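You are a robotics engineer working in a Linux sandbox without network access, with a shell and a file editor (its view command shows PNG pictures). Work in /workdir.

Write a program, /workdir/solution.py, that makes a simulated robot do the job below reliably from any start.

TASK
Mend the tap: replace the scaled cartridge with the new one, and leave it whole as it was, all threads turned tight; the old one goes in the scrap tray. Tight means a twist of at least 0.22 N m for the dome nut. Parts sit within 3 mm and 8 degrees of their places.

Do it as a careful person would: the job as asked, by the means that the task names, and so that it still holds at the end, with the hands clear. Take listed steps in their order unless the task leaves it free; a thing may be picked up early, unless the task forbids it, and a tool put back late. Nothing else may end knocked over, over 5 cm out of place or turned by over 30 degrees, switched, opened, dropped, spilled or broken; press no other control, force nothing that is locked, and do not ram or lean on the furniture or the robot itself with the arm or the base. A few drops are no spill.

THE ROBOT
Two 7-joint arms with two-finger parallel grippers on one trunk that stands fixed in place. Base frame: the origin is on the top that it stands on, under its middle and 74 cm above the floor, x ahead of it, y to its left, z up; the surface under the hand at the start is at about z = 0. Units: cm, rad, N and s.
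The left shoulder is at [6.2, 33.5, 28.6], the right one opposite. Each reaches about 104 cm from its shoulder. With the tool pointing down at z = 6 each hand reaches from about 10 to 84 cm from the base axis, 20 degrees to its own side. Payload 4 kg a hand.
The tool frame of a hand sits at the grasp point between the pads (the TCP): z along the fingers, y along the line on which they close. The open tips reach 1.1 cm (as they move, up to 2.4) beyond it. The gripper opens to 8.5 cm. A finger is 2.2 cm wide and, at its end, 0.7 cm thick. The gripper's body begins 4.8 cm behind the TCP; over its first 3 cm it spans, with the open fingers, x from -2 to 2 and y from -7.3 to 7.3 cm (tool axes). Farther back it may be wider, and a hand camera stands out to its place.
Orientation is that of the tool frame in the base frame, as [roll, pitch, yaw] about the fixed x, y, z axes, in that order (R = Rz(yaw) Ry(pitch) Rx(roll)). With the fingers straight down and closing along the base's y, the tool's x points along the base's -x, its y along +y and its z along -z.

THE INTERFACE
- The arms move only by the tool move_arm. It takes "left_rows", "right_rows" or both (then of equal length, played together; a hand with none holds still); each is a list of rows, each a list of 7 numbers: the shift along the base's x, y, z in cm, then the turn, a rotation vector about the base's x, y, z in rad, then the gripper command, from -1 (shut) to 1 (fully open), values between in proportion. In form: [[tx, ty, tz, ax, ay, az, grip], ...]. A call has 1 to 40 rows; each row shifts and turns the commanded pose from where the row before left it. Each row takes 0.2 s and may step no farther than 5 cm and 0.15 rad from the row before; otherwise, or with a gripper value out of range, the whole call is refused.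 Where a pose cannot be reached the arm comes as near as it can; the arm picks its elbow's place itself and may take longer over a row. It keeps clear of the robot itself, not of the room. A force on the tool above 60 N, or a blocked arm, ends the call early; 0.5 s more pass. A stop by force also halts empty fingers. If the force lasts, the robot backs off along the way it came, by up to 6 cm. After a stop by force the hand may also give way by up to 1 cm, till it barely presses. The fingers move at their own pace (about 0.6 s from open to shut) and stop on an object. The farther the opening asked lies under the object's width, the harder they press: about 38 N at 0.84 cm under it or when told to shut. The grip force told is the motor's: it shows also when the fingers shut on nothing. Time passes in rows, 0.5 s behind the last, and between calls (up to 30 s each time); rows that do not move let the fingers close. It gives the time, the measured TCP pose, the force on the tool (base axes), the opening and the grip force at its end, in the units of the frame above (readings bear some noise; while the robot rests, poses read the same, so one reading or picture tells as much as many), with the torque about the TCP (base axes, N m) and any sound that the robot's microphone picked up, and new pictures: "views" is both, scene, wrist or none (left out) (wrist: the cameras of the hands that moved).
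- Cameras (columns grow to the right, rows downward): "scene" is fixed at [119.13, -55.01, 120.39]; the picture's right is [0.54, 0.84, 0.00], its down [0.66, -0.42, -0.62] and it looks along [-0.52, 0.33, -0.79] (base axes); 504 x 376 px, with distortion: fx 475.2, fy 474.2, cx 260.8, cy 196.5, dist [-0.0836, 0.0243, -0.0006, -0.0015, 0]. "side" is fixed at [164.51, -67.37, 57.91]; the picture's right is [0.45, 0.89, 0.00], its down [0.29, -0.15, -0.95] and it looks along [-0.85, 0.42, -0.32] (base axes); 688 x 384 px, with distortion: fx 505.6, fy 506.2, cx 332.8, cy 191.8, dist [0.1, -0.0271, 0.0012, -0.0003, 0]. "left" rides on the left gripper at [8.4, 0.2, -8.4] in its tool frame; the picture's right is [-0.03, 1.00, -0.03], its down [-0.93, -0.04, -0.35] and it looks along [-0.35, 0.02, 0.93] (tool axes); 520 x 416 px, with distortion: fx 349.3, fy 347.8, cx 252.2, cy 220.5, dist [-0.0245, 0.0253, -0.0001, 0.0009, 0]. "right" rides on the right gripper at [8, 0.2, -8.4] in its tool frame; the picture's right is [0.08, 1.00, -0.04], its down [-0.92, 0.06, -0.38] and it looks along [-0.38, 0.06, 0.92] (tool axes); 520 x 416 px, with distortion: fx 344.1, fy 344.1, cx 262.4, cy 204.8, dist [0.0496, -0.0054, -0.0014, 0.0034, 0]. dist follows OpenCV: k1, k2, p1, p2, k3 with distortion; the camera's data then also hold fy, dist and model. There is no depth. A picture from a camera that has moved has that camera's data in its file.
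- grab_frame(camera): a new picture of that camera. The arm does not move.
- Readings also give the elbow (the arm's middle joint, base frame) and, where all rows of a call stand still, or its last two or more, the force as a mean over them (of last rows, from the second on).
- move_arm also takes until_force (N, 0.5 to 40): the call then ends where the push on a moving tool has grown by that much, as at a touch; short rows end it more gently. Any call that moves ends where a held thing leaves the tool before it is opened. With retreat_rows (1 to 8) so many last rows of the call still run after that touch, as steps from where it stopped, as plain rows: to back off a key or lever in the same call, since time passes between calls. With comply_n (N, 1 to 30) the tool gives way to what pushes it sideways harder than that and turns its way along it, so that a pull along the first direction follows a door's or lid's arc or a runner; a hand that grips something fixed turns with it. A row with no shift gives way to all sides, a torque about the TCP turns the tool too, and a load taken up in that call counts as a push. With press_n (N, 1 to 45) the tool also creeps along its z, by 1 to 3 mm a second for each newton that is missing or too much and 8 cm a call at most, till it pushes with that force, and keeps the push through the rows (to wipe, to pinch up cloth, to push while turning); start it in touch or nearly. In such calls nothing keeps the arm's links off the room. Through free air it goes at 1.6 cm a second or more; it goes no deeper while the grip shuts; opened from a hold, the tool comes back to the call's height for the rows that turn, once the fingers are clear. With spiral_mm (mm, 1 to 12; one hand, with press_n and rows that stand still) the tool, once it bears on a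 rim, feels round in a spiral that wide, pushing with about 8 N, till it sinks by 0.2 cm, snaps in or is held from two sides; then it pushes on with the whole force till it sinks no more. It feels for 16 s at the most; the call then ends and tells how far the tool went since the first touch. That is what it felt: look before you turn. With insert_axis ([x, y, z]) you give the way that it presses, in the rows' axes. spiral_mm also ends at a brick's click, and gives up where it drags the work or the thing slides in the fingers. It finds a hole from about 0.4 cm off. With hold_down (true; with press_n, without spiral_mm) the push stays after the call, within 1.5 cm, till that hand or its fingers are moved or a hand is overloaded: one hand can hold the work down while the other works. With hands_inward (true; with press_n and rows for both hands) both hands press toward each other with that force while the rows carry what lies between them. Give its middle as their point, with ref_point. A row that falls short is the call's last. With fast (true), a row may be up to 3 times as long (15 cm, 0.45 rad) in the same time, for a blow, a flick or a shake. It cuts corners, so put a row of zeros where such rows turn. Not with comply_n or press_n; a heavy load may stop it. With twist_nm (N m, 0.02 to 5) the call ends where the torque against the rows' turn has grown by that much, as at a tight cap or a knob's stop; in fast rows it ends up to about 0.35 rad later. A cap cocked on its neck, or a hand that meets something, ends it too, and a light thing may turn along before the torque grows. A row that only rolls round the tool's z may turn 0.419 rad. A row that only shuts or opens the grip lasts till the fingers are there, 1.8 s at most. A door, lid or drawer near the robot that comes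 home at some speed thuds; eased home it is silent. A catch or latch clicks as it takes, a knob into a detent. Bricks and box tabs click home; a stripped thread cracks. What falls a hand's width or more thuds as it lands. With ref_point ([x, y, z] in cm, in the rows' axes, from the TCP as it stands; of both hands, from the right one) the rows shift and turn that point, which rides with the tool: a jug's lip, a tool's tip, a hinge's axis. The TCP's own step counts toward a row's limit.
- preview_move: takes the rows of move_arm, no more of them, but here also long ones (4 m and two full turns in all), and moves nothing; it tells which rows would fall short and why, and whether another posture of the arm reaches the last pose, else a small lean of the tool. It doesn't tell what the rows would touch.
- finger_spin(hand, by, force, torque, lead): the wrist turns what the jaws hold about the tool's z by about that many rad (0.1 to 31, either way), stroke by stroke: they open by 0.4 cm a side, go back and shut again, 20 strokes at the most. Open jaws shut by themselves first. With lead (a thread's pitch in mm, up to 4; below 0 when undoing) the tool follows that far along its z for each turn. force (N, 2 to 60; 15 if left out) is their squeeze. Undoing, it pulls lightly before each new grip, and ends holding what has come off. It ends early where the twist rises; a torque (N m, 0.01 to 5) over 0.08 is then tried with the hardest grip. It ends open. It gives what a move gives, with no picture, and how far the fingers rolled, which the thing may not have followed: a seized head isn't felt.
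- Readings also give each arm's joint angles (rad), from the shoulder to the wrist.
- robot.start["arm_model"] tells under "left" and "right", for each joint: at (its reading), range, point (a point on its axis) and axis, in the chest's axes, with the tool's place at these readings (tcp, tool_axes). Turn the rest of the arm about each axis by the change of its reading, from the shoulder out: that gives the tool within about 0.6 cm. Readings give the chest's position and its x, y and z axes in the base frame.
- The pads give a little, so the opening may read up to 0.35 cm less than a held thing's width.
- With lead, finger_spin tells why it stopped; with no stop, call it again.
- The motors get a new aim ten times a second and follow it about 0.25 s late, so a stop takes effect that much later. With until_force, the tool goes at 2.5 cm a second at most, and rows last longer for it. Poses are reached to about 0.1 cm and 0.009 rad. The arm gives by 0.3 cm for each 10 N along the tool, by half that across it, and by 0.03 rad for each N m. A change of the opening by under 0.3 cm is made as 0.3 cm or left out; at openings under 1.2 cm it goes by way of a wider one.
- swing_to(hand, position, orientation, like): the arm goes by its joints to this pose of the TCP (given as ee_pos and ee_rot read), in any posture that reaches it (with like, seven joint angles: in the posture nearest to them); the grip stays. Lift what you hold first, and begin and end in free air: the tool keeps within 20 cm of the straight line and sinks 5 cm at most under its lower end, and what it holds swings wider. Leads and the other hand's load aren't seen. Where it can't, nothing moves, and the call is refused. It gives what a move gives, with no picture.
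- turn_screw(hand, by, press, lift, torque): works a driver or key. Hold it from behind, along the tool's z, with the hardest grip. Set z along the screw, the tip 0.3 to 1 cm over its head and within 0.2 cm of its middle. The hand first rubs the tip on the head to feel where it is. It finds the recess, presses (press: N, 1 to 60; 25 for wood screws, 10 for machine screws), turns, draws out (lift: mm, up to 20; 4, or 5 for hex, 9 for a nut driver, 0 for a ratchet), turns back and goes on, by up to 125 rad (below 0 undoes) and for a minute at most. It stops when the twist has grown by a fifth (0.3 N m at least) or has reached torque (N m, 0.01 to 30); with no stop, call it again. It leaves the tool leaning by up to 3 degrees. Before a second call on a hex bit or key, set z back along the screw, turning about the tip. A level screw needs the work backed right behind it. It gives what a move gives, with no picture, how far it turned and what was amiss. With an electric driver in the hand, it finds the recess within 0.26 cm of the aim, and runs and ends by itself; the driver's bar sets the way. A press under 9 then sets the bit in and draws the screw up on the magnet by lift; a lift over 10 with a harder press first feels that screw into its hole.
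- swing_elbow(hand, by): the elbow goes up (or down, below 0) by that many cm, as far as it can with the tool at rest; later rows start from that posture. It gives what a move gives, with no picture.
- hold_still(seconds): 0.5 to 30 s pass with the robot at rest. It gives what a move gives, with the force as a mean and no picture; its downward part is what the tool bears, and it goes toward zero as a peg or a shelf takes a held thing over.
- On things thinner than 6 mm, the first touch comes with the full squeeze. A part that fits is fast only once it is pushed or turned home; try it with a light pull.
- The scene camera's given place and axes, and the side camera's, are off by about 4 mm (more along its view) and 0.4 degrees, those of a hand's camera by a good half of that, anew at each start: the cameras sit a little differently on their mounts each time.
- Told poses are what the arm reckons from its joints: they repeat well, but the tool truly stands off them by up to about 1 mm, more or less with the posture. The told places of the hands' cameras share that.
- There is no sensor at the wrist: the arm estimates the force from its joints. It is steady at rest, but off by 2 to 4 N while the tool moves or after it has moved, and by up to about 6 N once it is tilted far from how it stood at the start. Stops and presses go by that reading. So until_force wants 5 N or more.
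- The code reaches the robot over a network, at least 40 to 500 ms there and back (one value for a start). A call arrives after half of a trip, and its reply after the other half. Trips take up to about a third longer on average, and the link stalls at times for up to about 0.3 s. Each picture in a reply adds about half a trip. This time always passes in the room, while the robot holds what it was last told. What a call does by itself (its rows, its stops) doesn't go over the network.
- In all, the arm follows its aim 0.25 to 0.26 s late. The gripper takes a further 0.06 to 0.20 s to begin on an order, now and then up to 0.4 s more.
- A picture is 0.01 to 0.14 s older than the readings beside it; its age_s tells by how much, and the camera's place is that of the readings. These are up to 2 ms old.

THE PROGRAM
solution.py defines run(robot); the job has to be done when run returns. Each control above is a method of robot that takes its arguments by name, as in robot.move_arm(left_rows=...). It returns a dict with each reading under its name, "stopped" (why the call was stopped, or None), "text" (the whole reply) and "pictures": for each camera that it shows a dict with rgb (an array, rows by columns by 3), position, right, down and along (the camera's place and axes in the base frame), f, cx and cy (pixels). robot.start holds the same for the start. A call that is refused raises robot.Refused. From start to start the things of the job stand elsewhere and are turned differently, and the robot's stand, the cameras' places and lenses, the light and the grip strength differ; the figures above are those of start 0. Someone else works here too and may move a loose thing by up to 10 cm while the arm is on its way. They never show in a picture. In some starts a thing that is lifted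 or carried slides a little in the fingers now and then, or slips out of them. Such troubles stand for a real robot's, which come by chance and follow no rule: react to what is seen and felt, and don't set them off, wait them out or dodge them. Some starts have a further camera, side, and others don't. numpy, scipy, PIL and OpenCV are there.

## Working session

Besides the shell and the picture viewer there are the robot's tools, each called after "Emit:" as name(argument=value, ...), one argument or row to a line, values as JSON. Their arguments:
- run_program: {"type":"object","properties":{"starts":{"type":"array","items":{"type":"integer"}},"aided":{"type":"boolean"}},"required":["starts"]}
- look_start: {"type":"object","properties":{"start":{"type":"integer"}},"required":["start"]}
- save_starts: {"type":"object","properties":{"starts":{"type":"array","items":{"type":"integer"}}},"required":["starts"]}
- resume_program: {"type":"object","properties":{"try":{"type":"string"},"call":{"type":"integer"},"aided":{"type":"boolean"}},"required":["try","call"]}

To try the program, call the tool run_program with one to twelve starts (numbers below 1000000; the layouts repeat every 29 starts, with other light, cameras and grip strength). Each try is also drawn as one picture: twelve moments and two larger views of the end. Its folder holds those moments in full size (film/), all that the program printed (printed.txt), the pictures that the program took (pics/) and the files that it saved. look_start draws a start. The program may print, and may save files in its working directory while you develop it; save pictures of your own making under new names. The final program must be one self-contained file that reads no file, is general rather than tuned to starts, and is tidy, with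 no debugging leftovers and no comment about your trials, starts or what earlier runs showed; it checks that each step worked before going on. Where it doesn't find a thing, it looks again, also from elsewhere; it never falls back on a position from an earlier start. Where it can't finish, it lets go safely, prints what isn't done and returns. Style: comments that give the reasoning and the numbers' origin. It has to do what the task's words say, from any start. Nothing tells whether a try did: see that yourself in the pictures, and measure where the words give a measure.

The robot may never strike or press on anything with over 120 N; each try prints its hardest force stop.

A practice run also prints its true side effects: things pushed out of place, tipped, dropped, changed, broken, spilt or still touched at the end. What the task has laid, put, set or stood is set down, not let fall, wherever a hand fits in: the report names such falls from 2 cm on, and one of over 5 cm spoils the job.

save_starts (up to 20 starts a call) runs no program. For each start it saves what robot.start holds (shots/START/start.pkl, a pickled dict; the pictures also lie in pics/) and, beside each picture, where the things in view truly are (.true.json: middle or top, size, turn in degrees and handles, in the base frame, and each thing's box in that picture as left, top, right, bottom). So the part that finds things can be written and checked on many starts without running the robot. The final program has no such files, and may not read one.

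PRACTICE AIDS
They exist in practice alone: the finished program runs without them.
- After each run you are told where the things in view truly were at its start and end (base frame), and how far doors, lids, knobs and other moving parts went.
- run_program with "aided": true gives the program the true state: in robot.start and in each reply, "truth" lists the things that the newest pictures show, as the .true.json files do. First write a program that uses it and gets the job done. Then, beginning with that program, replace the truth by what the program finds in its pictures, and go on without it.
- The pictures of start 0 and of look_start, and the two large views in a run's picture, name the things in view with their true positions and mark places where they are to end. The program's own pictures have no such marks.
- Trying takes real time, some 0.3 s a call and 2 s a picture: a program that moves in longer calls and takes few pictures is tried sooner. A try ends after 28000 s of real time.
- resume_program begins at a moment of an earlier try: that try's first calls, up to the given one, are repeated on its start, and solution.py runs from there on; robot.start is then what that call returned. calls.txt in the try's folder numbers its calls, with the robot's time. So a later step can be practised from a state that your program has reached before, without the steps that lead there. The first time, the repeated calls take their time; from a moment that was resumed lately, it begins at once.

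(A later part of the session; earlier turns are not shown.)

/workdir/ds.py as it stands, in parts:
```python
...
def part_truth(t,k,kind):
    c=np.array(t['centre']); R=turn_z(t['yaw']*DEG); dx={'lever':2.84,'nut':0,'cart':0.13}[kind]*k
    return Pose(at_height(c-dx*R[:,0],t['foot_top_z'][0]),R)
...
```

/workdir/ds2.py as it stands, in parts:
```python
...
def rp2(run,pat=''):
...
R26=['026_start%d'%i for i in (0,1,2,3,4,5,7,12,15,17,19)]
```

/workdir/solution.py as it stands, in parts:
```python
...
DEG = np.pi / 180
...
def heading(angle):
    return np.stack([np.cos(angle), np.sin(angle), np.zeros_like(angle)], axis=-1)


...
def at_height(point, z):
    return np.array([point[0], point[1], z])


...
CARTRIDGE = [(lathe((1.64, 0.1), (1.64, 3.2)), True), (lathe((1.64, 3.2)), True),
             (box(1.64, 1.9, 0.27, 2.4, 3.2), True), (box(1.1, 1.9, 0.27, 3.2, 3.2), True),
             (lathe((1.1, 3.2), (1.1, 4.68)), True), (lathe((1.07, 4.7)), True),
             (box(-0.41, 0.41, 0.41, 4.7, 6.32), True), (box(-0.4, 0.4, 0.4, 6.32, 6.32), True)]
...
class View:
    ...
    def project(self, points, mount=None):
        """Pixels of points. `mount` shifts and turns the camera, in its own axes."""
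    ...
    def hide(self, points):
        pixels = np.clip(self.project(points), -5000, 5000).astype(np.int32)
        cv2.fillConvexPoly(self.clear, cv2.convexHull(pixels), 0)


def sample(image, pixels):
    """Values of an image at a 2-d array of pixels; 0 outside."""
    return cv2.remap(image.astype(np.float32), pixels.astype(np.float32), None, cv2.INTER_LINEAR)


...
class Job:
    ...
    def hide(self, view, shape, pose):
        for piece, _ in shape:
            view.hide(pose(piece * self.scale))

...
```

```bash
cd /workdir && sed -n 421,900p src/f_job.py
```

```text
    def push_home(self, part):
        """Push on the part's top harder than any push fit needs (36 N); True if it snapped in."""
        arm = self.worker
        if not self.gauge(part) or part.proud > part.entry - 0.5:
            raise Failed(f"the {part.name} has not gone on")
        touch = arm.pose
        snapped = arm.bear(45)
        arm.move(touch.moved(1.0 * UP), stride=0.5)
        return snapped

    def check_home(self, part, tolerance):
        if not self.gauge(part) or not -0.25 < part.proud < tolerance:
            raise Failed(f"the {part.name} does not sit at its height")
        self.rise()
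        self.check_tap()

    def rise(self):
        self.worker.move(withdrawn(self.worker.aim, self.safe), stride=1.5)

    def release(self, part):
        self.worker.jaws(self.worker.width + 1.6)
        part.held = None
        self.rise()

    def set_down(self, part, tool):
        arm = self.worker
        arm.move(tool.moved(2 * UP), stride=1.5)
        if not arm.feel(tool.moved(-2 * UP)):
            raise Failed(f"nothing bears the {part.name}")
        note('setdown', arm.pose.origin - tool.origin)
        pose = arm.pose * part.held
        part.pose = Pose(at_height(pose.origin, self.level), turn_z(pose.yaw))
        self.release(part)

    def park(self, part):
        spot, roll = self.parking(part)
        self.worker.travel(withdrawn(self.placing(part, spot, roll), self.safe))
        self.look()
        self.set_down(part, self.placing(part, spot, roll))
        self.hand_over(self.fitter)

    def tray_moved(self):
        """Look for the tray, of which the hand may hide a part; gives how far it has moved."""
        seen = see_tray(self.look(), self.level, whole=False)
        note('tray', self.tray, seen)
        if not seen:
            return np.inf
        was, self.tray = self.tray, min(seen, key=lambda middle: flat_distance(middle, self.tray))
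        return flat_distance(was, self.tray)

    def put_in_tray(self, part):
        """Stand a part in the tray's middle, as upright as the arm can. The floor is 0.4 high."""
        arm = self.worker
        for _ in range(5):
            floor = at_height(self.tray, self.level + 0.4)
            tools = (self.placing(part, floor, roll * DEG, tilt * DEG)
                     for tilt in sorted(range(-90, 91, 3), key=abs) for roll in (0, 90, -90, 140, -140))
            tool = next((tool for tool in tools if arm.room(tool, withdrawn(tool, self.safe)) > 0), None)
            if tool is None:
                raise Failed("the tray is out of reach")
            arm.travel(withdrawn(tool, self.safe))
            if self.tray_moved() < 1.5:
                arm.move(withdrawn(tool, tool.origin[2] + 3.5), stride=1.5)
                if self.tray_moved() < 2.5:
                    self.set_down(part, tool)
                    return
                self.rise()
        raise Failed("the tray is not to be seen")

    def picking_axes(self, part):
        """How to take a part so that the wrist can turn it to the spout's direction over the tap."""
        arm, found = self.worker, []
        for offset in ((0, 180, 20, -20, 160, -160) if part is self.lever else range(-180, 180, 10)):
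            tool, there = (self.grip_pose(part, pose, tool_axes(pose.yaw + offset * DEG))
                           for pose in (part.pose, self.seat(part)))
            room = arm.room(tool, withdrawn(tool, self.safe))
            if part is not self.nut:
                room = min(room, arm.room(there) - 0.1)
            # The key and the lever's arm are seen best when they point at the camera.
            hidden = abs(offset) / 180 + 3 * (part is self.new and abs(offset) > 90)
            if room > 0:
                found.append((20 * min(room, 0.05) + min(self.clearance(tool, part), 3) - hidden, tool.axes))
        if found:
            return max(found, key=lambda item: item[0])[1]
        tool = arm.pointing(part.pose([0, 0, part.grip]), 2.3, self.safe, least_lean=3)
        if tool is None:
            raise Failed(f"the {part.name} is out of reach")
        return tool.axes

    def fetch(self, part):
        """Pick a part up with the tool upright. One that only a leaning tool reaches is parked first."""
        arm = self.worker
        self.find(part)
        for _ in range(8):
            was, tool = part.pose, self.grip_pose(part, part.pose, self.picking_axes(part))
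            arm.travel(withdrawn(tool, self.safe))
            self.open_for(part)
            arm.move(self.poised(part, tool, 2.0), stride=1.5)
            # A last look from close by is the most exact, and shows if someone has moved the part.
            fit = self.see_part(part, 0)
            seen = part.pose = fit.pose if fit else was
            turned = 0 if part is self.nut else wrap(part.pose.yaw - was.yaw)
            if fit is None or flat_distance(seen.origin, was.origin) > 1.5:
                self.rise()
                self.find(part)
            elif tool.axes[2, 2] > -0.9999:
                self.take(part, seen, tool.axes)
                self.rise()
                self.park(part)
            elif abs(turned) > 8 * DEG:
                self.rise()
            else:
                self.take(part, seen, turn_z(turned) @ tool.axes)
                self.rise()
                return
        raise Failed(f"the {part.name} is not to be got hold of")

    def over_seat(self, part):
        """How high the held part is over its seat."""
        return (self.worker.pose * part.held).origin[2] - self.seat(part).origin[2]

    def put_on(self, part, sunk, force):
        """Lower the held part onto the tap till it is less than `sunk` over its seat.
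        If it bears on a rim before that, feel round for the way in."""
        arm, seat = self.worker, self.seat(part)
        if part is self.nut:
            seat.axes = turn_z((arm.aim * part.held).yaw)
        tool = seat * part.held.inverse()
        arm.move(tool.moved((part.entry * self.scale + 0.8) * UP), stride=1.0)
        if not arm.feel(tool.moved(-0.8 * UP)):
            raise Failed(f"the {part.name} misses the tap")
        note('put_on', part.name, self.over_seat(part))
        if self.over_seat(part) > sunk:
            if not arm.step(press_n=force, spiral_mm=4, insert_axis=[0, 0, -1])["stopped"]:
                # A push that was not cut short is still in the commanded pose.
                arm.aim = arm.pose.moved((arm.tare[2] - arm.force[2]) / 18 * UP)
                arm.move(arm.pose, stride=0.5)
            note('spiral', part.name, self.over_seat(part), (arm.pose.origin - tool.origin)[:2])
        part.proud = self.over_seat(part)
        if part.proud > sunk + 0.3:
            raise Failed(f"the {part.name} does not go on")

    # The dome nut

    def stroke_middle(self):
        """The roll that keeps the camera away from the other hand, as far as the wrist allows."""
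        out = self.worker.outward(self.tap.origin)
        return out + np.clip(wrap(bearing(self.hold.axes[:, 2]) - out), -100 * DEG, 100 * DEG)

    def regrip_nut(self, tool):
        arm, width = self.worker, self.nut.width * self.scale
        if arm.opening < width:
            arm.move(Pose(arm.pose.origin, arm.aim.axes))
            arm.jaws(width + 1.0)
        arm.raise_elbow()
        arm.move(tool)
        arm.jaws(0)
        if abs(arm.width - width) > 0.4:
            raise Failed(f"the jaws shut to {arm.width:.1f} cm, which is not the dome nut")
        self.helper.read(arm.reply)
        note('holding', self.helper.force - self.helper.tare)
        if self.helper.force[2] - self.helper.tare[2] < HOLD / 2:
            raise Failed("the second hand has lost its hold")

    def unscrew(self):
        """Each stroke also draws up by 0.4 cm. The thread holds that (7 N) till the nut is free."""
        arm = self.worker
        start = arm.aim
        for stroke in range(1, 16):
            before = arm.pose.origin[2]
            arm.step((0.4 if stroke > 4 else LEAD) * UP, STROKE * UP)
            note('undo', stroke, arm.pose.origin[2] - before)
            if arm.pose.origin[2] - before > 0.25 and not arm.feel(arm.aim.moved(1.0 * UP)):
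                if arm.width > self.nut.width * self.scale - 0.4:
                    return
            self.regrip_nut(start.moved(stroke * LEAD * UP))
        raise Failed("the dome nut does not come free")

    def tighten(self):
        """Turn on by small steps till the twist is 0.65 N m or the pads slip, and open the jaws
        under that load. What the reading then drops by, the nut has borne; it wavers by 0.1."""
        arm, free = self.worker, self.worker.twist
        for _ in range(12):
            arm.step(spin=-3 * DEG * UP)
            if arm.twist - free > 0.65:
                break
        loaded = arm.twist
        arm.jaws(self.nut.width * self.scale + 1.0)
        note('tighten', _, free, loaded, arm.twist)
        return loaded - max(arm.twist, free) > 0.22 + 0.1

    def screw_on(self, roll):
        arm = self.worker
        start = Pose(arm.pose.origin, tool_axes(roll))
        self.regrip_nut(start)
        for stroke in range(1, 17):
            arm.step(-0.3 * UP)  # 5 N keep the nut on its thread
            # A stop takes 0.25 s, so the strokes slow down where the thread (3 turns) may end.
            stopped = arm.step(-LEAD * UP, -STROKE * UP, turn_stride=0.14 if stroke < 8 else 0.07,
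                               twist_nm=0.5)["stopped"]
            note('do up', stroke, arm.pose.origin - start.origin)
            again = start.moved(-min(stroke, 10) * LEAD * UP)
            self.regrip_nut(again)
            if stopped or stroke > 10:
                if self.tighten():
                    return
                self.regrip_nut(again)
        raise Failed("the dome nut does not come tight")

    # The steps

    def remove(self, part):
        """Take a part off the tap while the other hand holds that down."""
        self.over_tap()
        felt = self.gauge(part)
        self.rise()
        if not felt:
            self.mounted.remove(part)
            self.lose(part)
            raise Failed(f"the {part.name} is not on the tap")
        if part is self.nut:
            self.hold_tap()
            self.open_for(part)
            self.over_tap(self.stroke_middle() - STROKE / 2)
            self.take(part, self.seat(part).moved(part.proud * UP), self.worker.aim.axes)
            self.unscrew()
            self.worker.step(4 * UP, stride=0.5)
        else:
            arm, axes = self.pulling_grip(part)
            self.hand_over(arm)
            arm.travel(withdrawn(self.grip_pose(part, self.seat(part), axes), self.safe))
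            self.open_for(part)
            self.hold_tap()
            self.check_tap()
            self.take(part, self.seat(part).moved(part.proud * UP), axes)
            if part is not self.lever:
                arm.draw(part.entry * self.scale - part.proud)
            # The arm stretches by 2 cm before a fit of 36 N gives.
            arm.step((part.entry + 2.5 - self.over_seat(part)) * UP, stride=0.2)
            if self.over_seat(part) < part.entry + 2 or arm.width < part.width - 0.5:
                raise Failed(f"the {part.name} does not come off")
        self.mounted.remove(part)
        self.rise()
        self.let_tap_go()
        self.look()

    def take_off(self, part):
        if part in self.mounted:
            self.remove(part)
            self.park(part)

    def scrap_cartridge(self):
        old = self.old
        if old in self.mounted:
            self.remove(old)
        else:
            self.fetch(old)
        self.put_in_tray(old)
        self.tray_moved()
        self.hand_over(self.fitter)
        if flat_distance(old.pose.origin, self.tray) > 5:
            raise Failed("the old cartridge is not in the tray")

    def push_on(self, part, sunk, force, tolerance):
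        self.take_off(part)
        self.fetch(part)
        self.over_tap((self.seat(part) * part.held.inverse()).yaw)
        self.put_on(part, sunk, force)
        self.mounted.append(part)
        self.release(part)
        self.over_tap(self.worker.aim.yaw)
        self.check_home(part, 0.2 if self.push_home(part) else tolerance)

    def fit_nut(self):
        nut = self.nut
        self.take_off(nut)
        self.fetch(nut)
        self.over_tap()
        self.hold_tap()
        roll = self.stroke_middle() + STROKE / 2
        self.over_tap(roll)
        self.put_on(nut, 0.9, 8)
        self.mounted.append(nut)
        self.screw_on(roll)
        nut.held, nut.proud = None, 0.0
        self.rise()
        self.let_tap_go()
        self.over_tap()
        self.check_home(nut, 0.15)

    # When a step has failed

    def lose(self, part):
        """A part has fallen; the search for it begins under the hand."""
        part.held, part.pose = None, Pose(at_height(self.worker.pose.origin, self.level), np.eye(3))
        self.fallen = part

    def let_go(self):
        """Free both hands and lift them. A part that is held and comes free is parked."""
        arm = self.worker
        load = next((part for part in self.parts if part.held is not None), None)
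        arm.move(arm.pose, stride=0.5)
        if load and load not in self.mounted:
            if arm.width < 0.5:
                self.lose(load)
            elif flat_distance(arm.pose.origin, self.tap.origin) < 2 and arm.feel(arm.aim.moved(UP), force=10):
                self.mounted.append(load)  # it sticks, and pulling harder would lift the tap
        if load in self.mounted:
            load.held = None
        if arm.opening < arm.width - 0.5 and not (load and load.held):
            arm.jaws(arm.width + 1.6)
        if arm.pose.origin[2] < self.safe - 1:
            self.rise()
        if self.helper.pose.origin[2] < 30:
            self.let_tap_go()
        self.helper.travel(self.helper.resting)
        if load and load.held:
            self.park(load)
        self.hand_over(self.fitter)

    def recover(self):
        if not self.tap_score:
            return
        self.let_go()
        try:
            self.over_tap()
        except Failed:
            self.worker.travel(self.worker.resting)
            _, middle, yaw = find_slab(next(self.look_round()))
            self.tap = Pose(at_height(middle, self.level), turn_z(yaw))
            self.measure_tap()
            self.over_tap()
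        part, self.fallen = self.fallen, None
        if part:
            if flat_distance(part.pose.origin, self.tap.origin) < 6 and self.gauge(part):
                self.mounted.append(part)
                part.pose = None
            self.rise()
            if part.pose:
                self.find(part)


def run(robot):
    job = Job(robot)
    steps = [("find the things", job.survey),
             ("take the lever off", lambda: job.take_off(job.lever)),
             ("take the dome nut off", lambda: job.take_off(job.nut)),
             ("put the old cartridge in the tray", job.scrap_cartridge),
             ("fit the new cartridge", lambda: job.push_on(job.new, 0.5, 20, 0.2)),
             ("tighten the dome nut", job.fit_nut),
             ("fit the lever", lambda: job.push_on(job.lever, 0.7, 15, 0.05))]
    for done, (name, step) in enumerate(steps):
        for attempt in range(3):
            try:
                job.troubles = attempt
                if attempt:
                    job.recover()
                step()
                break
            except (Failed, robot.Refused) as trouble:
                print(f"Trouble with '{name}': {trouble}")
                note('TROUBLE', name, trouble)
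        else:
            print("Not done:", "; ".join(name for name, _ in steps[done:]))
            return
    job.worker.travel(job.worker.resting)
    print("The tap is mended.")
```

```bash
cd /workdir && cat src/a_head.py src/s_shape.py src/b_view.py src/dev.py; cat t5.py; cat lg.sh ctx.sh ed.py; ls
```

```text
"""Mend the mixer tap: change its scaled cartridge for the new one."""
import contextlib
import functools
import itertools

import cv2
import numpy as np
from scipy.spatial.distance import cdist
from scipy.spatial.transform import Rotation

UP = np.array([0.0, 0.0, 1.0])
DEG = np.pi / 180


class Failed(Exception):
    """A step did not work; the message says what was seen or felt."""


# ---------------------------------------------------------------- geometry

def turn(vector):
    return Rotation.from_rotvec(vector).as_matrix()


def turn_z(angle):
    return turn(angle * UP)


def heading(angle):
    return np.stack([np.cos(angle), np.sin(angle), np.zeros_like(angle)], axis=-1)


def bearing(vector):
    return np.arctan2(vector[1], vector[0])


def wrap(angle):
    return (angle + np.pi) % (2 * np.pi) - np.pi


def flat_distance(a, b):
    return np.linalg.norm((np.asarray(a) - b)[..., :2], axis=-1)


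def at_height(point, z):
    return np.array([point[0], point[1], z])


class Pose:
    """A place with its axes as columns. Called with its own points, it gives base-frame ones."""

    def __init__(self, origin, axes):
        self.origin, self.axes = np.array(origin, float), axes

    def __call__(self, points):
        return self.origin + np.asarray(points) @ self.axes.T

    def __mul__(self, other):
        return Pose(self(other.origin), self.axes @ other.axes)

    def inverse(self):
        return Pose(-self.origin @ self.axes, self.axes.T)

    def moved(self, shift, spin=(0, 0, 0)):
        return Pose(self.origin + shift, turn(spin) @ self.axes)

    @property
    def yaw(self):
        return bearing(self.axes[:, 0])

    @property
    def tilt(self):
        return np.arccos(np.clip(self.axes[2, 2], -1, 1))


def tool_axes(roll, lean=0.0, lean_to=0.0):
    """Fingers down and the camera toward `roll`; then the wrist leans toward `lean_to`."""
    return turn(lean * heading(lean_to + np.pi / 2)) @ turn_z(roll) @ np.diag([1.0, -1.0, -1.0])


def balls(start, end, radius):
    """A rod as rows of (x, y, z, radius)."""
    count = int(np.linalg.norm(np.subtract(end, start)) / radius) + 2
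    return np.c_[np.linspace(start, end, count), np.full(count, radius)]


def gap(first, second):
    """The least distance between two sets of balls."""
    return (cdist(first[:, :3], second[:, :3]) - first[:, 3:] - second[:, 3]).min()


# ---------------------------------------------------------------- the parts

def box(x0, x1, half_width, z0, z1):
    return np.array(list(itertools.product((x0, x1), (-half_width, half_width), (z0, z1))), float)


def lathe(*rings):
    """A round solid from its (radius, height) pairs."""
    return np.vstack([radius * heading(np.arange(0, 360, 9) * DEG) + z * UP for radius, z in rings])


def raised(shape, z):
    return [(piece + z * UP, crisp) for piece, crisp in shape]


LEVER_FOOT, NUT_FOOT, CARTRIDGE_FOOT = 12.8, 9.45, 7.87
SLAB = [(box(-7.0, 10.7, 5.6, 0, 2.8), True), (box(-7.0, 10.7, 5.6, 2.8, 2.8), True),
        (lathe((3.1, 3), (3.1, 3.5)), False),
        (box(0, 10.7, 1.3, 5, 8.5), False), (lathe((2.6, 3), (2.6, 11)), False)]
NECK = [(lathe((2.08, 10.7)), True), (lathe((1.76, 10.7)), True)]
LEVER = [(lathe((1.82, 0), (1.82, 2.2)), False), (box(0, 7.45, 0.72, 2.33, 2.33), True),
         (lathe((1.63, 2.38)), True),
         (lathe((0.22, 2.38)) + [0.37, 0.38, 0], True), (lathe((0.22, 2.38)) + [0.37, -0.38, 0], True)]
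NUT = [(lathe((2.42, 0), (2.42, 1.47), (2.36, 1.9), (1.95, 2.4), (1.52, 2.8)), True),
       (lathe((1.2, 2.8)), True)]
CARTRIDGE = [(lathe((1.64, 0.1), (1.64, 3.2)), True), (lathe((1.64, 3.2)), True),
             (box(1.64, 1.9, 0.27, 2.4, 3.2), True), (box(1.1, 1.9, 0.27, 3.2, 3.2), True),
             (lathe((1.1, 3.2), (1.1, 4.68)), True), (lathe((1.07, 4.7)), True),
             (box(-0.41, 0.41, 0.41, 4.7, 6.32), True), (box(-0.4, 0.4, 0.4, 6.32, 6.32), True)]
WHOLE_TAP = SLAB + [(lathe((2.6, 11), (1.8, 15)), False)] + raised(LEVER, LEVER_FOOT)


def finger_tips(width):
    """How far the tips stand beyond the TCP; they swing back as the jaws open."""
    return np.interp(width, [0, 4.9, 7, 8.5], [2.4, 2.2, 1.75, 1.1])


def fingers(width):
    """The two fingers with their links, in the tool's frame."""
    tips = finger_tips(width)
    return [piece + [0, side * (width / 2 + piece[:, 1].max()), tips] for side in (-1, 1)
            for piece in (box(-1.15, 1.15, 0.45, -3.9, 0), box(-1.3, 1.3, 0.9, -3.9, -2),
                          box(-1.5, 1.5, 1.6, -6, -3.2))]


# ---------------------------------------------------------------- pictures

class View:
    """A picture with its camera: `axes` holds right, down and along as columns."""

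    def __init__(self, picture):
        self.rgb = cv2.GaussianBlur(np.asarray(picture["rgb"], np.float32), (0, 0), 0.6)
        self.position = np.array(picture["position"], float)
        self.axes = np.array([picture["right"], picture["down"], picture["along"]], float).T
        self.focal = np.array([picture["f"], picture.get("fy", picture["f"])], float)
        self.centre = np.array([picture["cx"], picture["cy"]], float)
        self.dist = np.array(picture.get("dist", np.zeros(5)), float)
        self.clear = np.ones(self.rgb.shape[:2], np.float32)  # 0 where the fingers are in the way
        # Colours are judged by ratios, which shadows and exposure leave alone.
        red, green, blue = np.moveaxis(np.log(self.rgb + 12), 2, 0)
        self.redness, self.blueness = red - green, blue - red
        # For edges, shade counts as much as light, and hue more than brightness.
        tones = 170 * np.log(self.rgb + 40)
        self.tones = 2.5 * tones - 1.5 * tones.mean(axis=2, keepdims=True)

    def slopes(self):
        """How the tones change along the rows and down the columns."""
        smooth = cv2.GaussianBlur(self.tones, (0, 0), 1.0)
        return [cv2.Sobel(smooth, -1, *order) / 4 for order in ((1, 0), (0, 1))]

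    def project(self, points, mount=None):
        """Pixels of points. `mount` shifts and turns the camera, in its own axes."""
        local = (points - self.position) @ self.axes
        if mount is not None:
            local = (local - mount[:3]) @ turn(mount[3:])
        depth = np.maximum(local[..., 2], 1e-3)
        x, y = local[..., 0] / depth, local[..., 1] / depth
        k1, k2, p1, p2, k3 = self.dist
        r2 = np.minimum(x * x + y * y, 2.0)  # the lens model folds back far outside the picture
        gain = 1 + r2 * (k1 + r2 * (k2 + r2 * k3)) + 2 * np.clip(p1 * y + p2 * x, -0.1, 0.1)
        return np.stack([x * gain + p2 * r2, y * gain + p1 * r2], axis=-1) * self.focal + self.centre

    def unproject(self, pixels, z):
        """Where the rays through pixels meet the level z."""
        flat = (np.reshape(pixels, (-1, 1, 2)) - self.centre) / self.focal
        flat = cv2.undistortPoints(flat, np.eye(3), self.dist)[:, 0]
        rays = np.c_[flat, np.ones(len(flat))] @ self.axes.T
        return self.position + rays * ((z - self.position[2]) / np.minimum(rays[:, 2:], -1e-3))

    def remount(self, mount):
        self.position, self.axes = self.position + self.axes @ mount[:3], self.axes @ turn(mount[3:])

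    def hide(self, points):
        pixels = np.clip(self.project(points), -5000, 5000).astype(np.int32)
        cv2.fillConvexPoly(self.clear, cv2.convexHull(pixels), 0)


def sample(image, pixels):
    """Values of an image at a 2-d array of pixels; 0 outside."""
    return cv2.remap(image.astype(np.float32), pixels.astype(np.float32), None, cv2.INTER_LINEAR)


# ======================================================= DEV WRAPPER
import pickle, sys, time as _time, traceback
class Proxy:
    def __init__(s,r):
        s.r=r; s.start=dict(r.start); s.Refused=r.Refused; s.n=0; s.last=dict(r.start); s.T={}; s.C={}; s.calls=0; s.upd(r.start); s.log=open('log.txt','w')
        pickle.dump(dict(r.start),open('start.pkl','wb'))
    def upd(s,rep):
        for t in rep.get('truth') or []:
            s.T[t['name']]=t
            if 'centre' in t: s.C[t['name']]=t
    def tr(s,rep):
        o=[]
        for t in rep.get('truth') or []:
            if not any(w in t['name'] for w in('tap body','lever','nut','cartr','tray')): continue
            v=(t.get('centre') or t.get('top'),t.get('yaw'),t.get('tilt')); n=t['name']+str('top' in t)
            if s.__dict__.setdefault('seen',{}).get(n)!=v: o.append('%s %s y%s t%s'%(t['name'].replace('mixer tap ',''),*v))
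            s.seen[n]=v
        return ' | '.join(o)
    def __getattr__(s,name):
        f=getattr(s.r,name)
        def g(**k):
            fr=sys._getframe(1); st=[]
            while fr and fr.f_code.co_name not in('run','_run0'):
                if not fr.f_code.co_name.startswith('<'): st.append(fr.f_code.co_name)
                fr=fr.f_back
            st=st[::-1]; s.calls+=1
            try: rep=f(**k)
            except s.Refused as e:
                print(s.calls,'REFUSED',name,'/'.join(st),str(e)[:300],{a:np.round(b,2).tolist() for a,b in k.items() if a in('position','like')},file=s.log,flush=True); raise
            s.upd(rep); s.last.update(rep)
            h=k.get('hand') or k.get('camera') or ('left' if 'left_rows' in k else 'right')
            tag=''
            if name=='grab_frame':
                tag='%03d_%s'%(s.n,'-'.join([x for x in st if x not in('picture','look','step')][-3:])); s.n+=1
                P=dict(rep['pictures'][h]); P['rgb']=cv2.imencode('.png',np.asarray(P['rgb']))[1]
                pickle.dump(dict(P=P,cam=h,truth=rep.get('truth'),pos=s.last.get(h+'_ee_pos'),rot=s.last.get(h+'_ee_rot'),width=s.last.get(h+'_grip_width')),open(tag+'.pkl','wb'))
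                print(s.calls,'PIC',tag,s.tr(rep),file=s.log,flush=True)
            elif h+'_ee_pos' in rep:
                ex=[l[:230] for l in rep['text'].split('\n') if l and not l.startswith(('left_','right_','chest','time_s')) and 'joints allow' not in l and 'as much as was asked; the' not in l and name!='grab_frame']
                R=Rotation.from_euler('xyz',rep[h+'_ee_rot']).as_matrix()
                print(s.calls,rep['time_s'],'/'.join(st[-3:]),h[0],rep[h+'_ee_pos'],'roll',round(bearing(R[:,0])/DEG,1),'F',rep[h+'_force'],'T',rep[h+'_wrist_torque'][2],'w',rep[h+'_grip_width'],'g',round(rep[h+'_grasp_force']),
                      np.round(rep[h+'_joint angles'],1).tolist() if name!='move_arm' or 'turn_stride' in k or abs(np.sum(k[h+'_rows'],axis=0)[5])>1 else '',{a:b for a,b in k.items() if a in('until_force','press_n','twist_nm','spiral_mm')} or '',tag[:3],ex or '',file=s.log,flush=True)
            return rep
        return g
_run0=run
def run(robot):
    global PX,print
    PX=Proxy(robot); t=_time.process_time()
    try: _run0(PX)
    except Exception: print(traceback.format_exc(),file=PX.log,flush=True); print('CRASH',traceback.format_exc()[-200:])
    print('calls',PX.calls,'pics',PX.n,'cpu',round(_time.process_time()-t))
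def note(*a):
    a=[np.round(x,2).tolist() if isinstance(x,(np.ndarray,float,np.floating)) else x for x in a]
    print('##',*a,file=PX.log,flush=True)

def true_pose(part,k):
    t=PX.C.get({'lever':'tap lever','old cartridge':'scaled cartridge'}.get(part.name,part.name))
    if t is None: return Pose([0,0,0],np.eye(3))
    R=turn_z(t['yaw']*DEG); dx={'lever':2.84,'dome nut':0}.get(part.name,0.13)*k
    P=Pose(at_height(np.array(t['centre'])-dx*R[:,0],t['foot_top_z'][0]),R); P.t=t.get('tilt'); return P
def tap_error(P):
    b=PX.C.get('mixer tap body')
    if b is None: return ''
    k=b['size'][0]/17.7; R=turn_z(b['yaw']*DEG)
    return '%s %.1f'%((P.origin-at_height(b['centre'],b['foot_top_z'][0])+1.85*k*R[:,0]).round(2).tolist(),wrap(P.yaw-b['yaw']*DEG)/DEG)
def off(tool,a,b):
    return '%s %s %s'%(((b.origin-a.origin)@tool.axes).round(2).tolist(),(Rotation.from_matrix(b.axes@a.axes.T).as_rotvec()@tool.axes/DEG).round().astype(int).tolist(),getattr(b,'t',''))
def pull_log(arm,part):
    o=[]; t=arm.force[2]
    for i in range(7):
        rep=arm.step(0.3*UP,stride=0.2); o.append('%.0f%s'%(t-arm.force[2],'p'*('pop' in rep['text'])))
    note('PULL',part.name,*o)
# offline: check_load false alarms, tray_moved errors
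from t3 import *
import solution as M
N=[]; M.note=lambda *a:N.append(a); M.true_pose=lambda *a:M.Pose([0,0,0],np.eye(3))
class R: start=load(0)
j=M.Job(R); nm={'tap lever':j.lever,'dome nut':j.nut,'new cartridge':j.new,'scaled cartridge':j.old}
for dz,pit in((0,0),(.8,0),(0,12),(.5,-8)):
  E={}
  for s in S:
    if not s['held']: continue
    v=masked(s['P'],s['pos'],s['rot'],s['width'],s['mount']); j.worker.pose=T=v.tool; j.worker.width=s['width']; j.scale=s['k']; p=nm[s['n']]
    pads=T([0,0,1.5]); G=s['G']; W=(Pose(pads,turn(pit*DEG*T.axes[:,1]))*G.moved(-pads+dz*UP)); p.held=T.inverse()*W; j.check_load(v,p); e=G.inverse()*(T*p.held)
    E.setdefault(s['n'][:5],[]).append((np.hypot(*e.origin[:2])>.35 or abs(e.origin[2])>.45 or e.tilt>5*DEG, abs(e.yaw/DEG)))
  print(dz,pit,{k:'%d/%d bad, yaw %.1f'%(sum(x[0] for x in e),len(e),np.mean([x[1] for x in e])) for k,e in E.items()})
for r in R26:
    o=[]
    for d in rp2(r,'scrap_cartridge'):
        if d['tag'].endswith('_scrap_cartridge'):
            v=d['v']
            if d['width']<3:
                for pc,_ in CARTRIDGE: v.hide(part_truth(d['TT']['scaled cartridge'],d['k'],'cart')(pc*d['k']))
            t=d['T']['scrap tray']; o.append([round(float(flat_distance(m,np.array(t.get('centre') or t['top']))),1) for m in M.see_tray(v,d['level'],False)])
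    print(r[9:],o,end='; ')
# lg.sh run from to : log lines between call numbers
awk -v a=$2 -v b=$3 '/^[0-9]+ /{n=$1} n>=a && n<=b' runs/$1/log.txt | sed 's/; the commanded pose is now the measured one/;cmd=meas/; s#/step##; s/  */ /g; s/, /,/g' | cut -c1-${4:-200}
# ctx.sh run pattern before after [nth] [width]
n=$(grep -n "$2" runs/$1/log.txt | sed -n "${5:-1}p" | cut -d: -f1); sed -n "$((n-$3)),$((n+$4))p" runs/$1/log.txt | sed 's/; the commanded pose is now the measured one//; s#/step##; s/  */ /g; s/, /,/g; s/stopped in row/STOP/; s/([a-z]* hand): //; s/the torque grew by the amount asked/twist/' | cut -c1-${6:-175}
def sub(fn,a,b,cnt=1):
    fn='/workdir/src/'+fn+'.py'; s=open(fn).read(); assert a in s,(fn,a); open(fn,'w').write(s.replace(a,b,cnt))
def between(fn,a,b,new):
    fn='/workdir/src/'+fn+'.py'; s=open(fn).read(); i=s.index(a); j=s.index(b,i) if b else len(s); open(fn,'w').write(s[:i]+new+s[j:])
base2.py
base3.py
base_explore.py
calib.py
ctx.sh
ds.py
ds2.py
ed.py
kin.py
last.sh
lg.sh
mk.sh
mkx.py
mock.py
off.py
pics
runs
shots
solution.py
src
src_v1
start0
t1.py
t2.py
t3.py
t4.py
t5.py
t6.py
t7.py
tools.py
v
x1.py
```

```bash
cd /workdir && cat ds2.py t3.py | head -60; cat > t8.py <<'E'
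from t3 import *
import solution as M
for r in R26:
    o=[]
    for d in rp2(r,'scrap_cartridge'):
        if d['tag'].endswith('_scrap_cartridge'):
            v=d['v']
            if d['width']<3:
                for pc,_ in CARTRIDGE: v.hide(part_truth(d['TT']['scaled cartridge'],d['k'],'cart')(pc*d['k']))
            t=d['T']['scrap tray']; c=M.at_height(np.array(t.get('centre') or t['top']),d['level']+.4)
            q=[]
            for rad in (4,12):
                px=v.project(c+rad*M.heading(np.arange(0,360,5)*DEG))[None]
                ok=M.sample(v.clear,px)>.99; x=M.sample(v.redness,px)[ok]
                q.append('%d:%s'%(ok.sum(),np.percentile(x,[10,50,90]).round(2).tolist() if len(x) else ''))
            o.append(' '.join(q))
    if o: print(r[9:],t.get('size'),*o,sep='\n   ')
E
python t8.py
```

```text
# pictures of runs >=026 with the program's own calibration (from the log)
from ds import *
import re
def calib_of(run):
    l=[x for x in open(f'/workdir/runs/{run}/log.txt') if x.startswith('## measure')]
    if not l: return None
    m=re.findall(r'\[[^\]]*\]|-?[0-9.]+',l[0].split('] ',1)[1]); o,yaw,k,a,b=[eval(x) for x in m]
    return o[2],k/100,np.r_[a,np.array(b)*DEG]
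def rp2(run,pat=''):
    c=calib_of(run)
    if c is None: return
    T={}; cam=None
    for d in pics(run):
        T={**T,**{t['name']:t for t in d['truth'] or [] if 'centre' in t}}; d['TT']=T
        if 'measure_tap' in d['tag']:
            if cam and int(d['tag'][:3])>25: return
            cam=d['cam']
        if pat in d['tag'] and cam and d['cam']!='scene':
            d['v']=masked(d['P'],d['pos'],d['rot'],d['width'],c[2] if d['cam']==cam else None); d['level'],d['k']=c[:2]; d['run']=run; yield d
KINDS={'new cartridge':(CARTRIDGE,'cart'),'scaled cartridge':(CARTRIDGE,'cart'),'dome nut':(NUT,'nut'),'tap lever':(LEVER,'lever')}
def nearest(d):
    n=min((n for n in KINDS if n in d['TT']),key=lambda n:np.linalg.norm((np.array(d['TT'][n]['centre'])-d['pos'])*[1,1,.3])); return n,part_truth(d['TT'][n],d['k'],KINDS[n][1])
R26=['026_start%d'%i for i in (0,1,2,3,4,5,7,12,15,17,19)]
from ds2 import *
S=pickle.load(open('/tmp/S.pkl','rb'))
for s in S: s['v']=masked(s['P'],s['pos'],s['rot'],s['width'],s['mount']); s['G']=Pose(*s['G']); s['mode']='held' if s['held'] else 'far' if s['pos'][2]>15 else 'near'
def ev(n,sh,name):
    o=name
    for mode in('far','near','held'):
        E=[]
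        for s in S:
            if s['n']!=n or s['mode']!=mode: continue
            G=s['G']; f=Fit([s['v']],sh,Pose(G.origin if s['held'] else at_height(G.origin,s['level']),G.axes),s['k'],[.3,.3,0,0,0,.1],.3)
            E.append([f.score,*((f.pose.origin-G.origin)@s['v'].tool.axes)[:2],wrap(f.pose.yaw-G.yaw)/DEG*(n!='dome nut')])
        E=np.array(E); o+=' | %s sc %.2f min %.2f x %.2f±%.2f y ±%.2f yaw ±%.1f'%(mode,E[:,0].mean(),E[:,0].min(),E[:,1].mean(),E[:,1].std(),E[:,2].std(),E[:,3].std())
    print(o)
if __name__=='__main__':
  ev('tap lever',LEVER,'old')
  for hw in (.62,.68,.74):
    for wall in (True,False):
        ev('tap lever',[(lathe((1.82,0),(1.82,2.2)),wall),(box(0,7.45,hw,2.28,2.28),True),(lathe((1.63,2.33)),True)],f'{hw} {wall}')
  ev('dome nut',NUT,'old')
  for crisp in (True,False):
    for r,z in ((2.15,1.8),(2.1,1.9)):
        ev('dome nut',[(NUT[0][0],crisp),(lathe((r,z)),True),(lathe((1.2,2.82)),True)],f'{crisp} {r}')
  ev('new cartridge',CARTRIDGE,'cart')
  # mean top view of the lever
  acc=[]
  for s in S:
    if s['n']=='tap lever' and s['mode']!='far':
        sh=[(lathe((1.82,0),(1.82,2.2)),False),(box(0,7.45,.68,2.28,2.28),True),(lathe((1.63,2.33)),True)]
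        f=Fit([s['v']],sh,s['G'],s['k'],[.3,.3,0,0,0,.1],.3); x,y=np.meshgrid(np.arange(-1,1,.01),np.arange(-1,1,.01)); X=np.dstack([x,y,x*0+2.33])
        b=cv2.GaussianBlur(sample(s['v'].blueness,s['v'].project(f.pose(X*s['k']))),(0,0),12); acc.append([*X.reshape(-1,3)[b.argmax()][:2],*X.reshape(-1,3)[b.argmin()][:2]])
  print(np.mean(acc,0).round(3),np.std(acc,0).round(3))
0
   [13.4, 13.4, 2.1]
   72:[0.22, 0.42, 0.54] 56:[0.01, 0.02, 0.04]
   46:[0.17, 0.34, 0.86] 47:[0.01, 0.02, 0.04]
   72:[0.21, 0.4, 0.46] 64:[0.0, 0.02, 0.04]
1
   [13.8, 13.8, 2.1]
   60:[0.57, 0.62, 0.71] 63:[0.14, 0.22, 0.24]
   54:[0.64, 0.72, 0.81] 54:[0.11, 0.22, 0.24]
   72:[0.61, 0.64, 0.75] 72:[0.11, 0.21, 0.24]
2
   [12.3, 12.3, 2.4]
   56:[0.93, 1.02, 1.12] 48:[0.3, 0.33, 0.35]
   56:[0.85, 1.07, 1.14] 36:[0.29, 0.33, 0.35]
   72:[0.85, 0.98, 1.13] 55:[0.12, 0.33, 0.35]
3
   [12.8, 12.8, 2.3]
   72:[0.19, 0.3, 0.55] 44:[0.23, 0.28, 0.31]
   56:[0.28, 0.61, 1.0] 38:[0.26, 0.29, 0.32]
   72:[0.2, 0.31, 0.46] 54:[0.22, 0.26, 0.31]
4
   [13.0, 13.0, 2.4]
   72:[0.02, 0.07, 0.29] 55:[0.02, 0.12, 0.15]
   45:[0.26, 0.34, 0.5] 47:[0.02, 0.13, 0.15]
   72:[0.02, 0.09, 0.31] 63:[0.02, 0.12, 0.15]
7
   [13.2, 13.2, 2.2]
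   56:[0.72, 0.74, 0.83] 63:[0.2, 0.26, 0.28]
   55:[0.87, 0.9, 0.92] 55:[0.19, 0.26, 0.3]
   72:[0.74, 0.8, 0.86] 72:[0.16, 0.26, 0.29]
15
   [12.4, 12.4, 2.2]
   72:[0.07, 0.15, 0.29] 56:[0.09, 0.14, 0.17]
   42:[0.26, 0.32, 0.43] 46:[0.09, 0.15, 0.17]
   72:[0.0, 0.07, 0.21] 63:[0.09, 0.15, 0.17]
17
   [12.8, 12.8, 2.3]
   72:[0.33, 0.4, 0.46] 48:[0.04, 0.08, 0.1]
   57:[0.51, 0.6, 0.67] 32:[0.06, 0.08, 0.09]
   72:[0.31, 0.4, 0.48] 56:[0.04, 0.08, 0.1]
19
   [14.1, 14.1, 2.3]
   59:[0.79, 0.81, 0.84] 53:[0.2, 0.28, 0.3]
   53:[1.0, 1.07, 1.09] 41:[0.22, 0.27, 0.3]
   72:[0.82, 0.93, 0.99] 62:[0.19, 0.27, 0.31]
```

```bash
cd /workdir && for r in runs/026_start*; do echo -n "$r: "; grep '## setdown' $r/log.txt | awk '{printf "%s ", $NF}'; echo; done; grep -h "slid\|slip" runs/02[3-7]*/printed.txt | head; ls runs/026_start1 | grep -v pkl
```

```text
runs/026_start0: -0.11] -0.39] -0.17] -0.11] -0.16] 
runs/026_start1: 0.02] -0.12] -0.04] 
runs/026_start12: 
runs/026_start15: -0.13] -0.23] 0.12] 0.01] -0.15] -0.16] 
runs/026_start17: -0.09] -0.2] -0.12] 
runs/026_start19: -0.21] -0.26] -0.0] -0.17] -0.23] 
runs/026_start2: -0.08] -0.15] 0.5] 
runs/026_start21: 
runs/026_start3: -0.06] -0.21] -0.11] 
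runs/026_start4: -0.19] -0.14] -0.01] 
runs/026_start5: -0.16] -0.17] 
runs/026_start7: 0.84] -0.43] -0.05] 
calls.txt
film
film.png
log.txt
pics
printed.txt
solution.py
```

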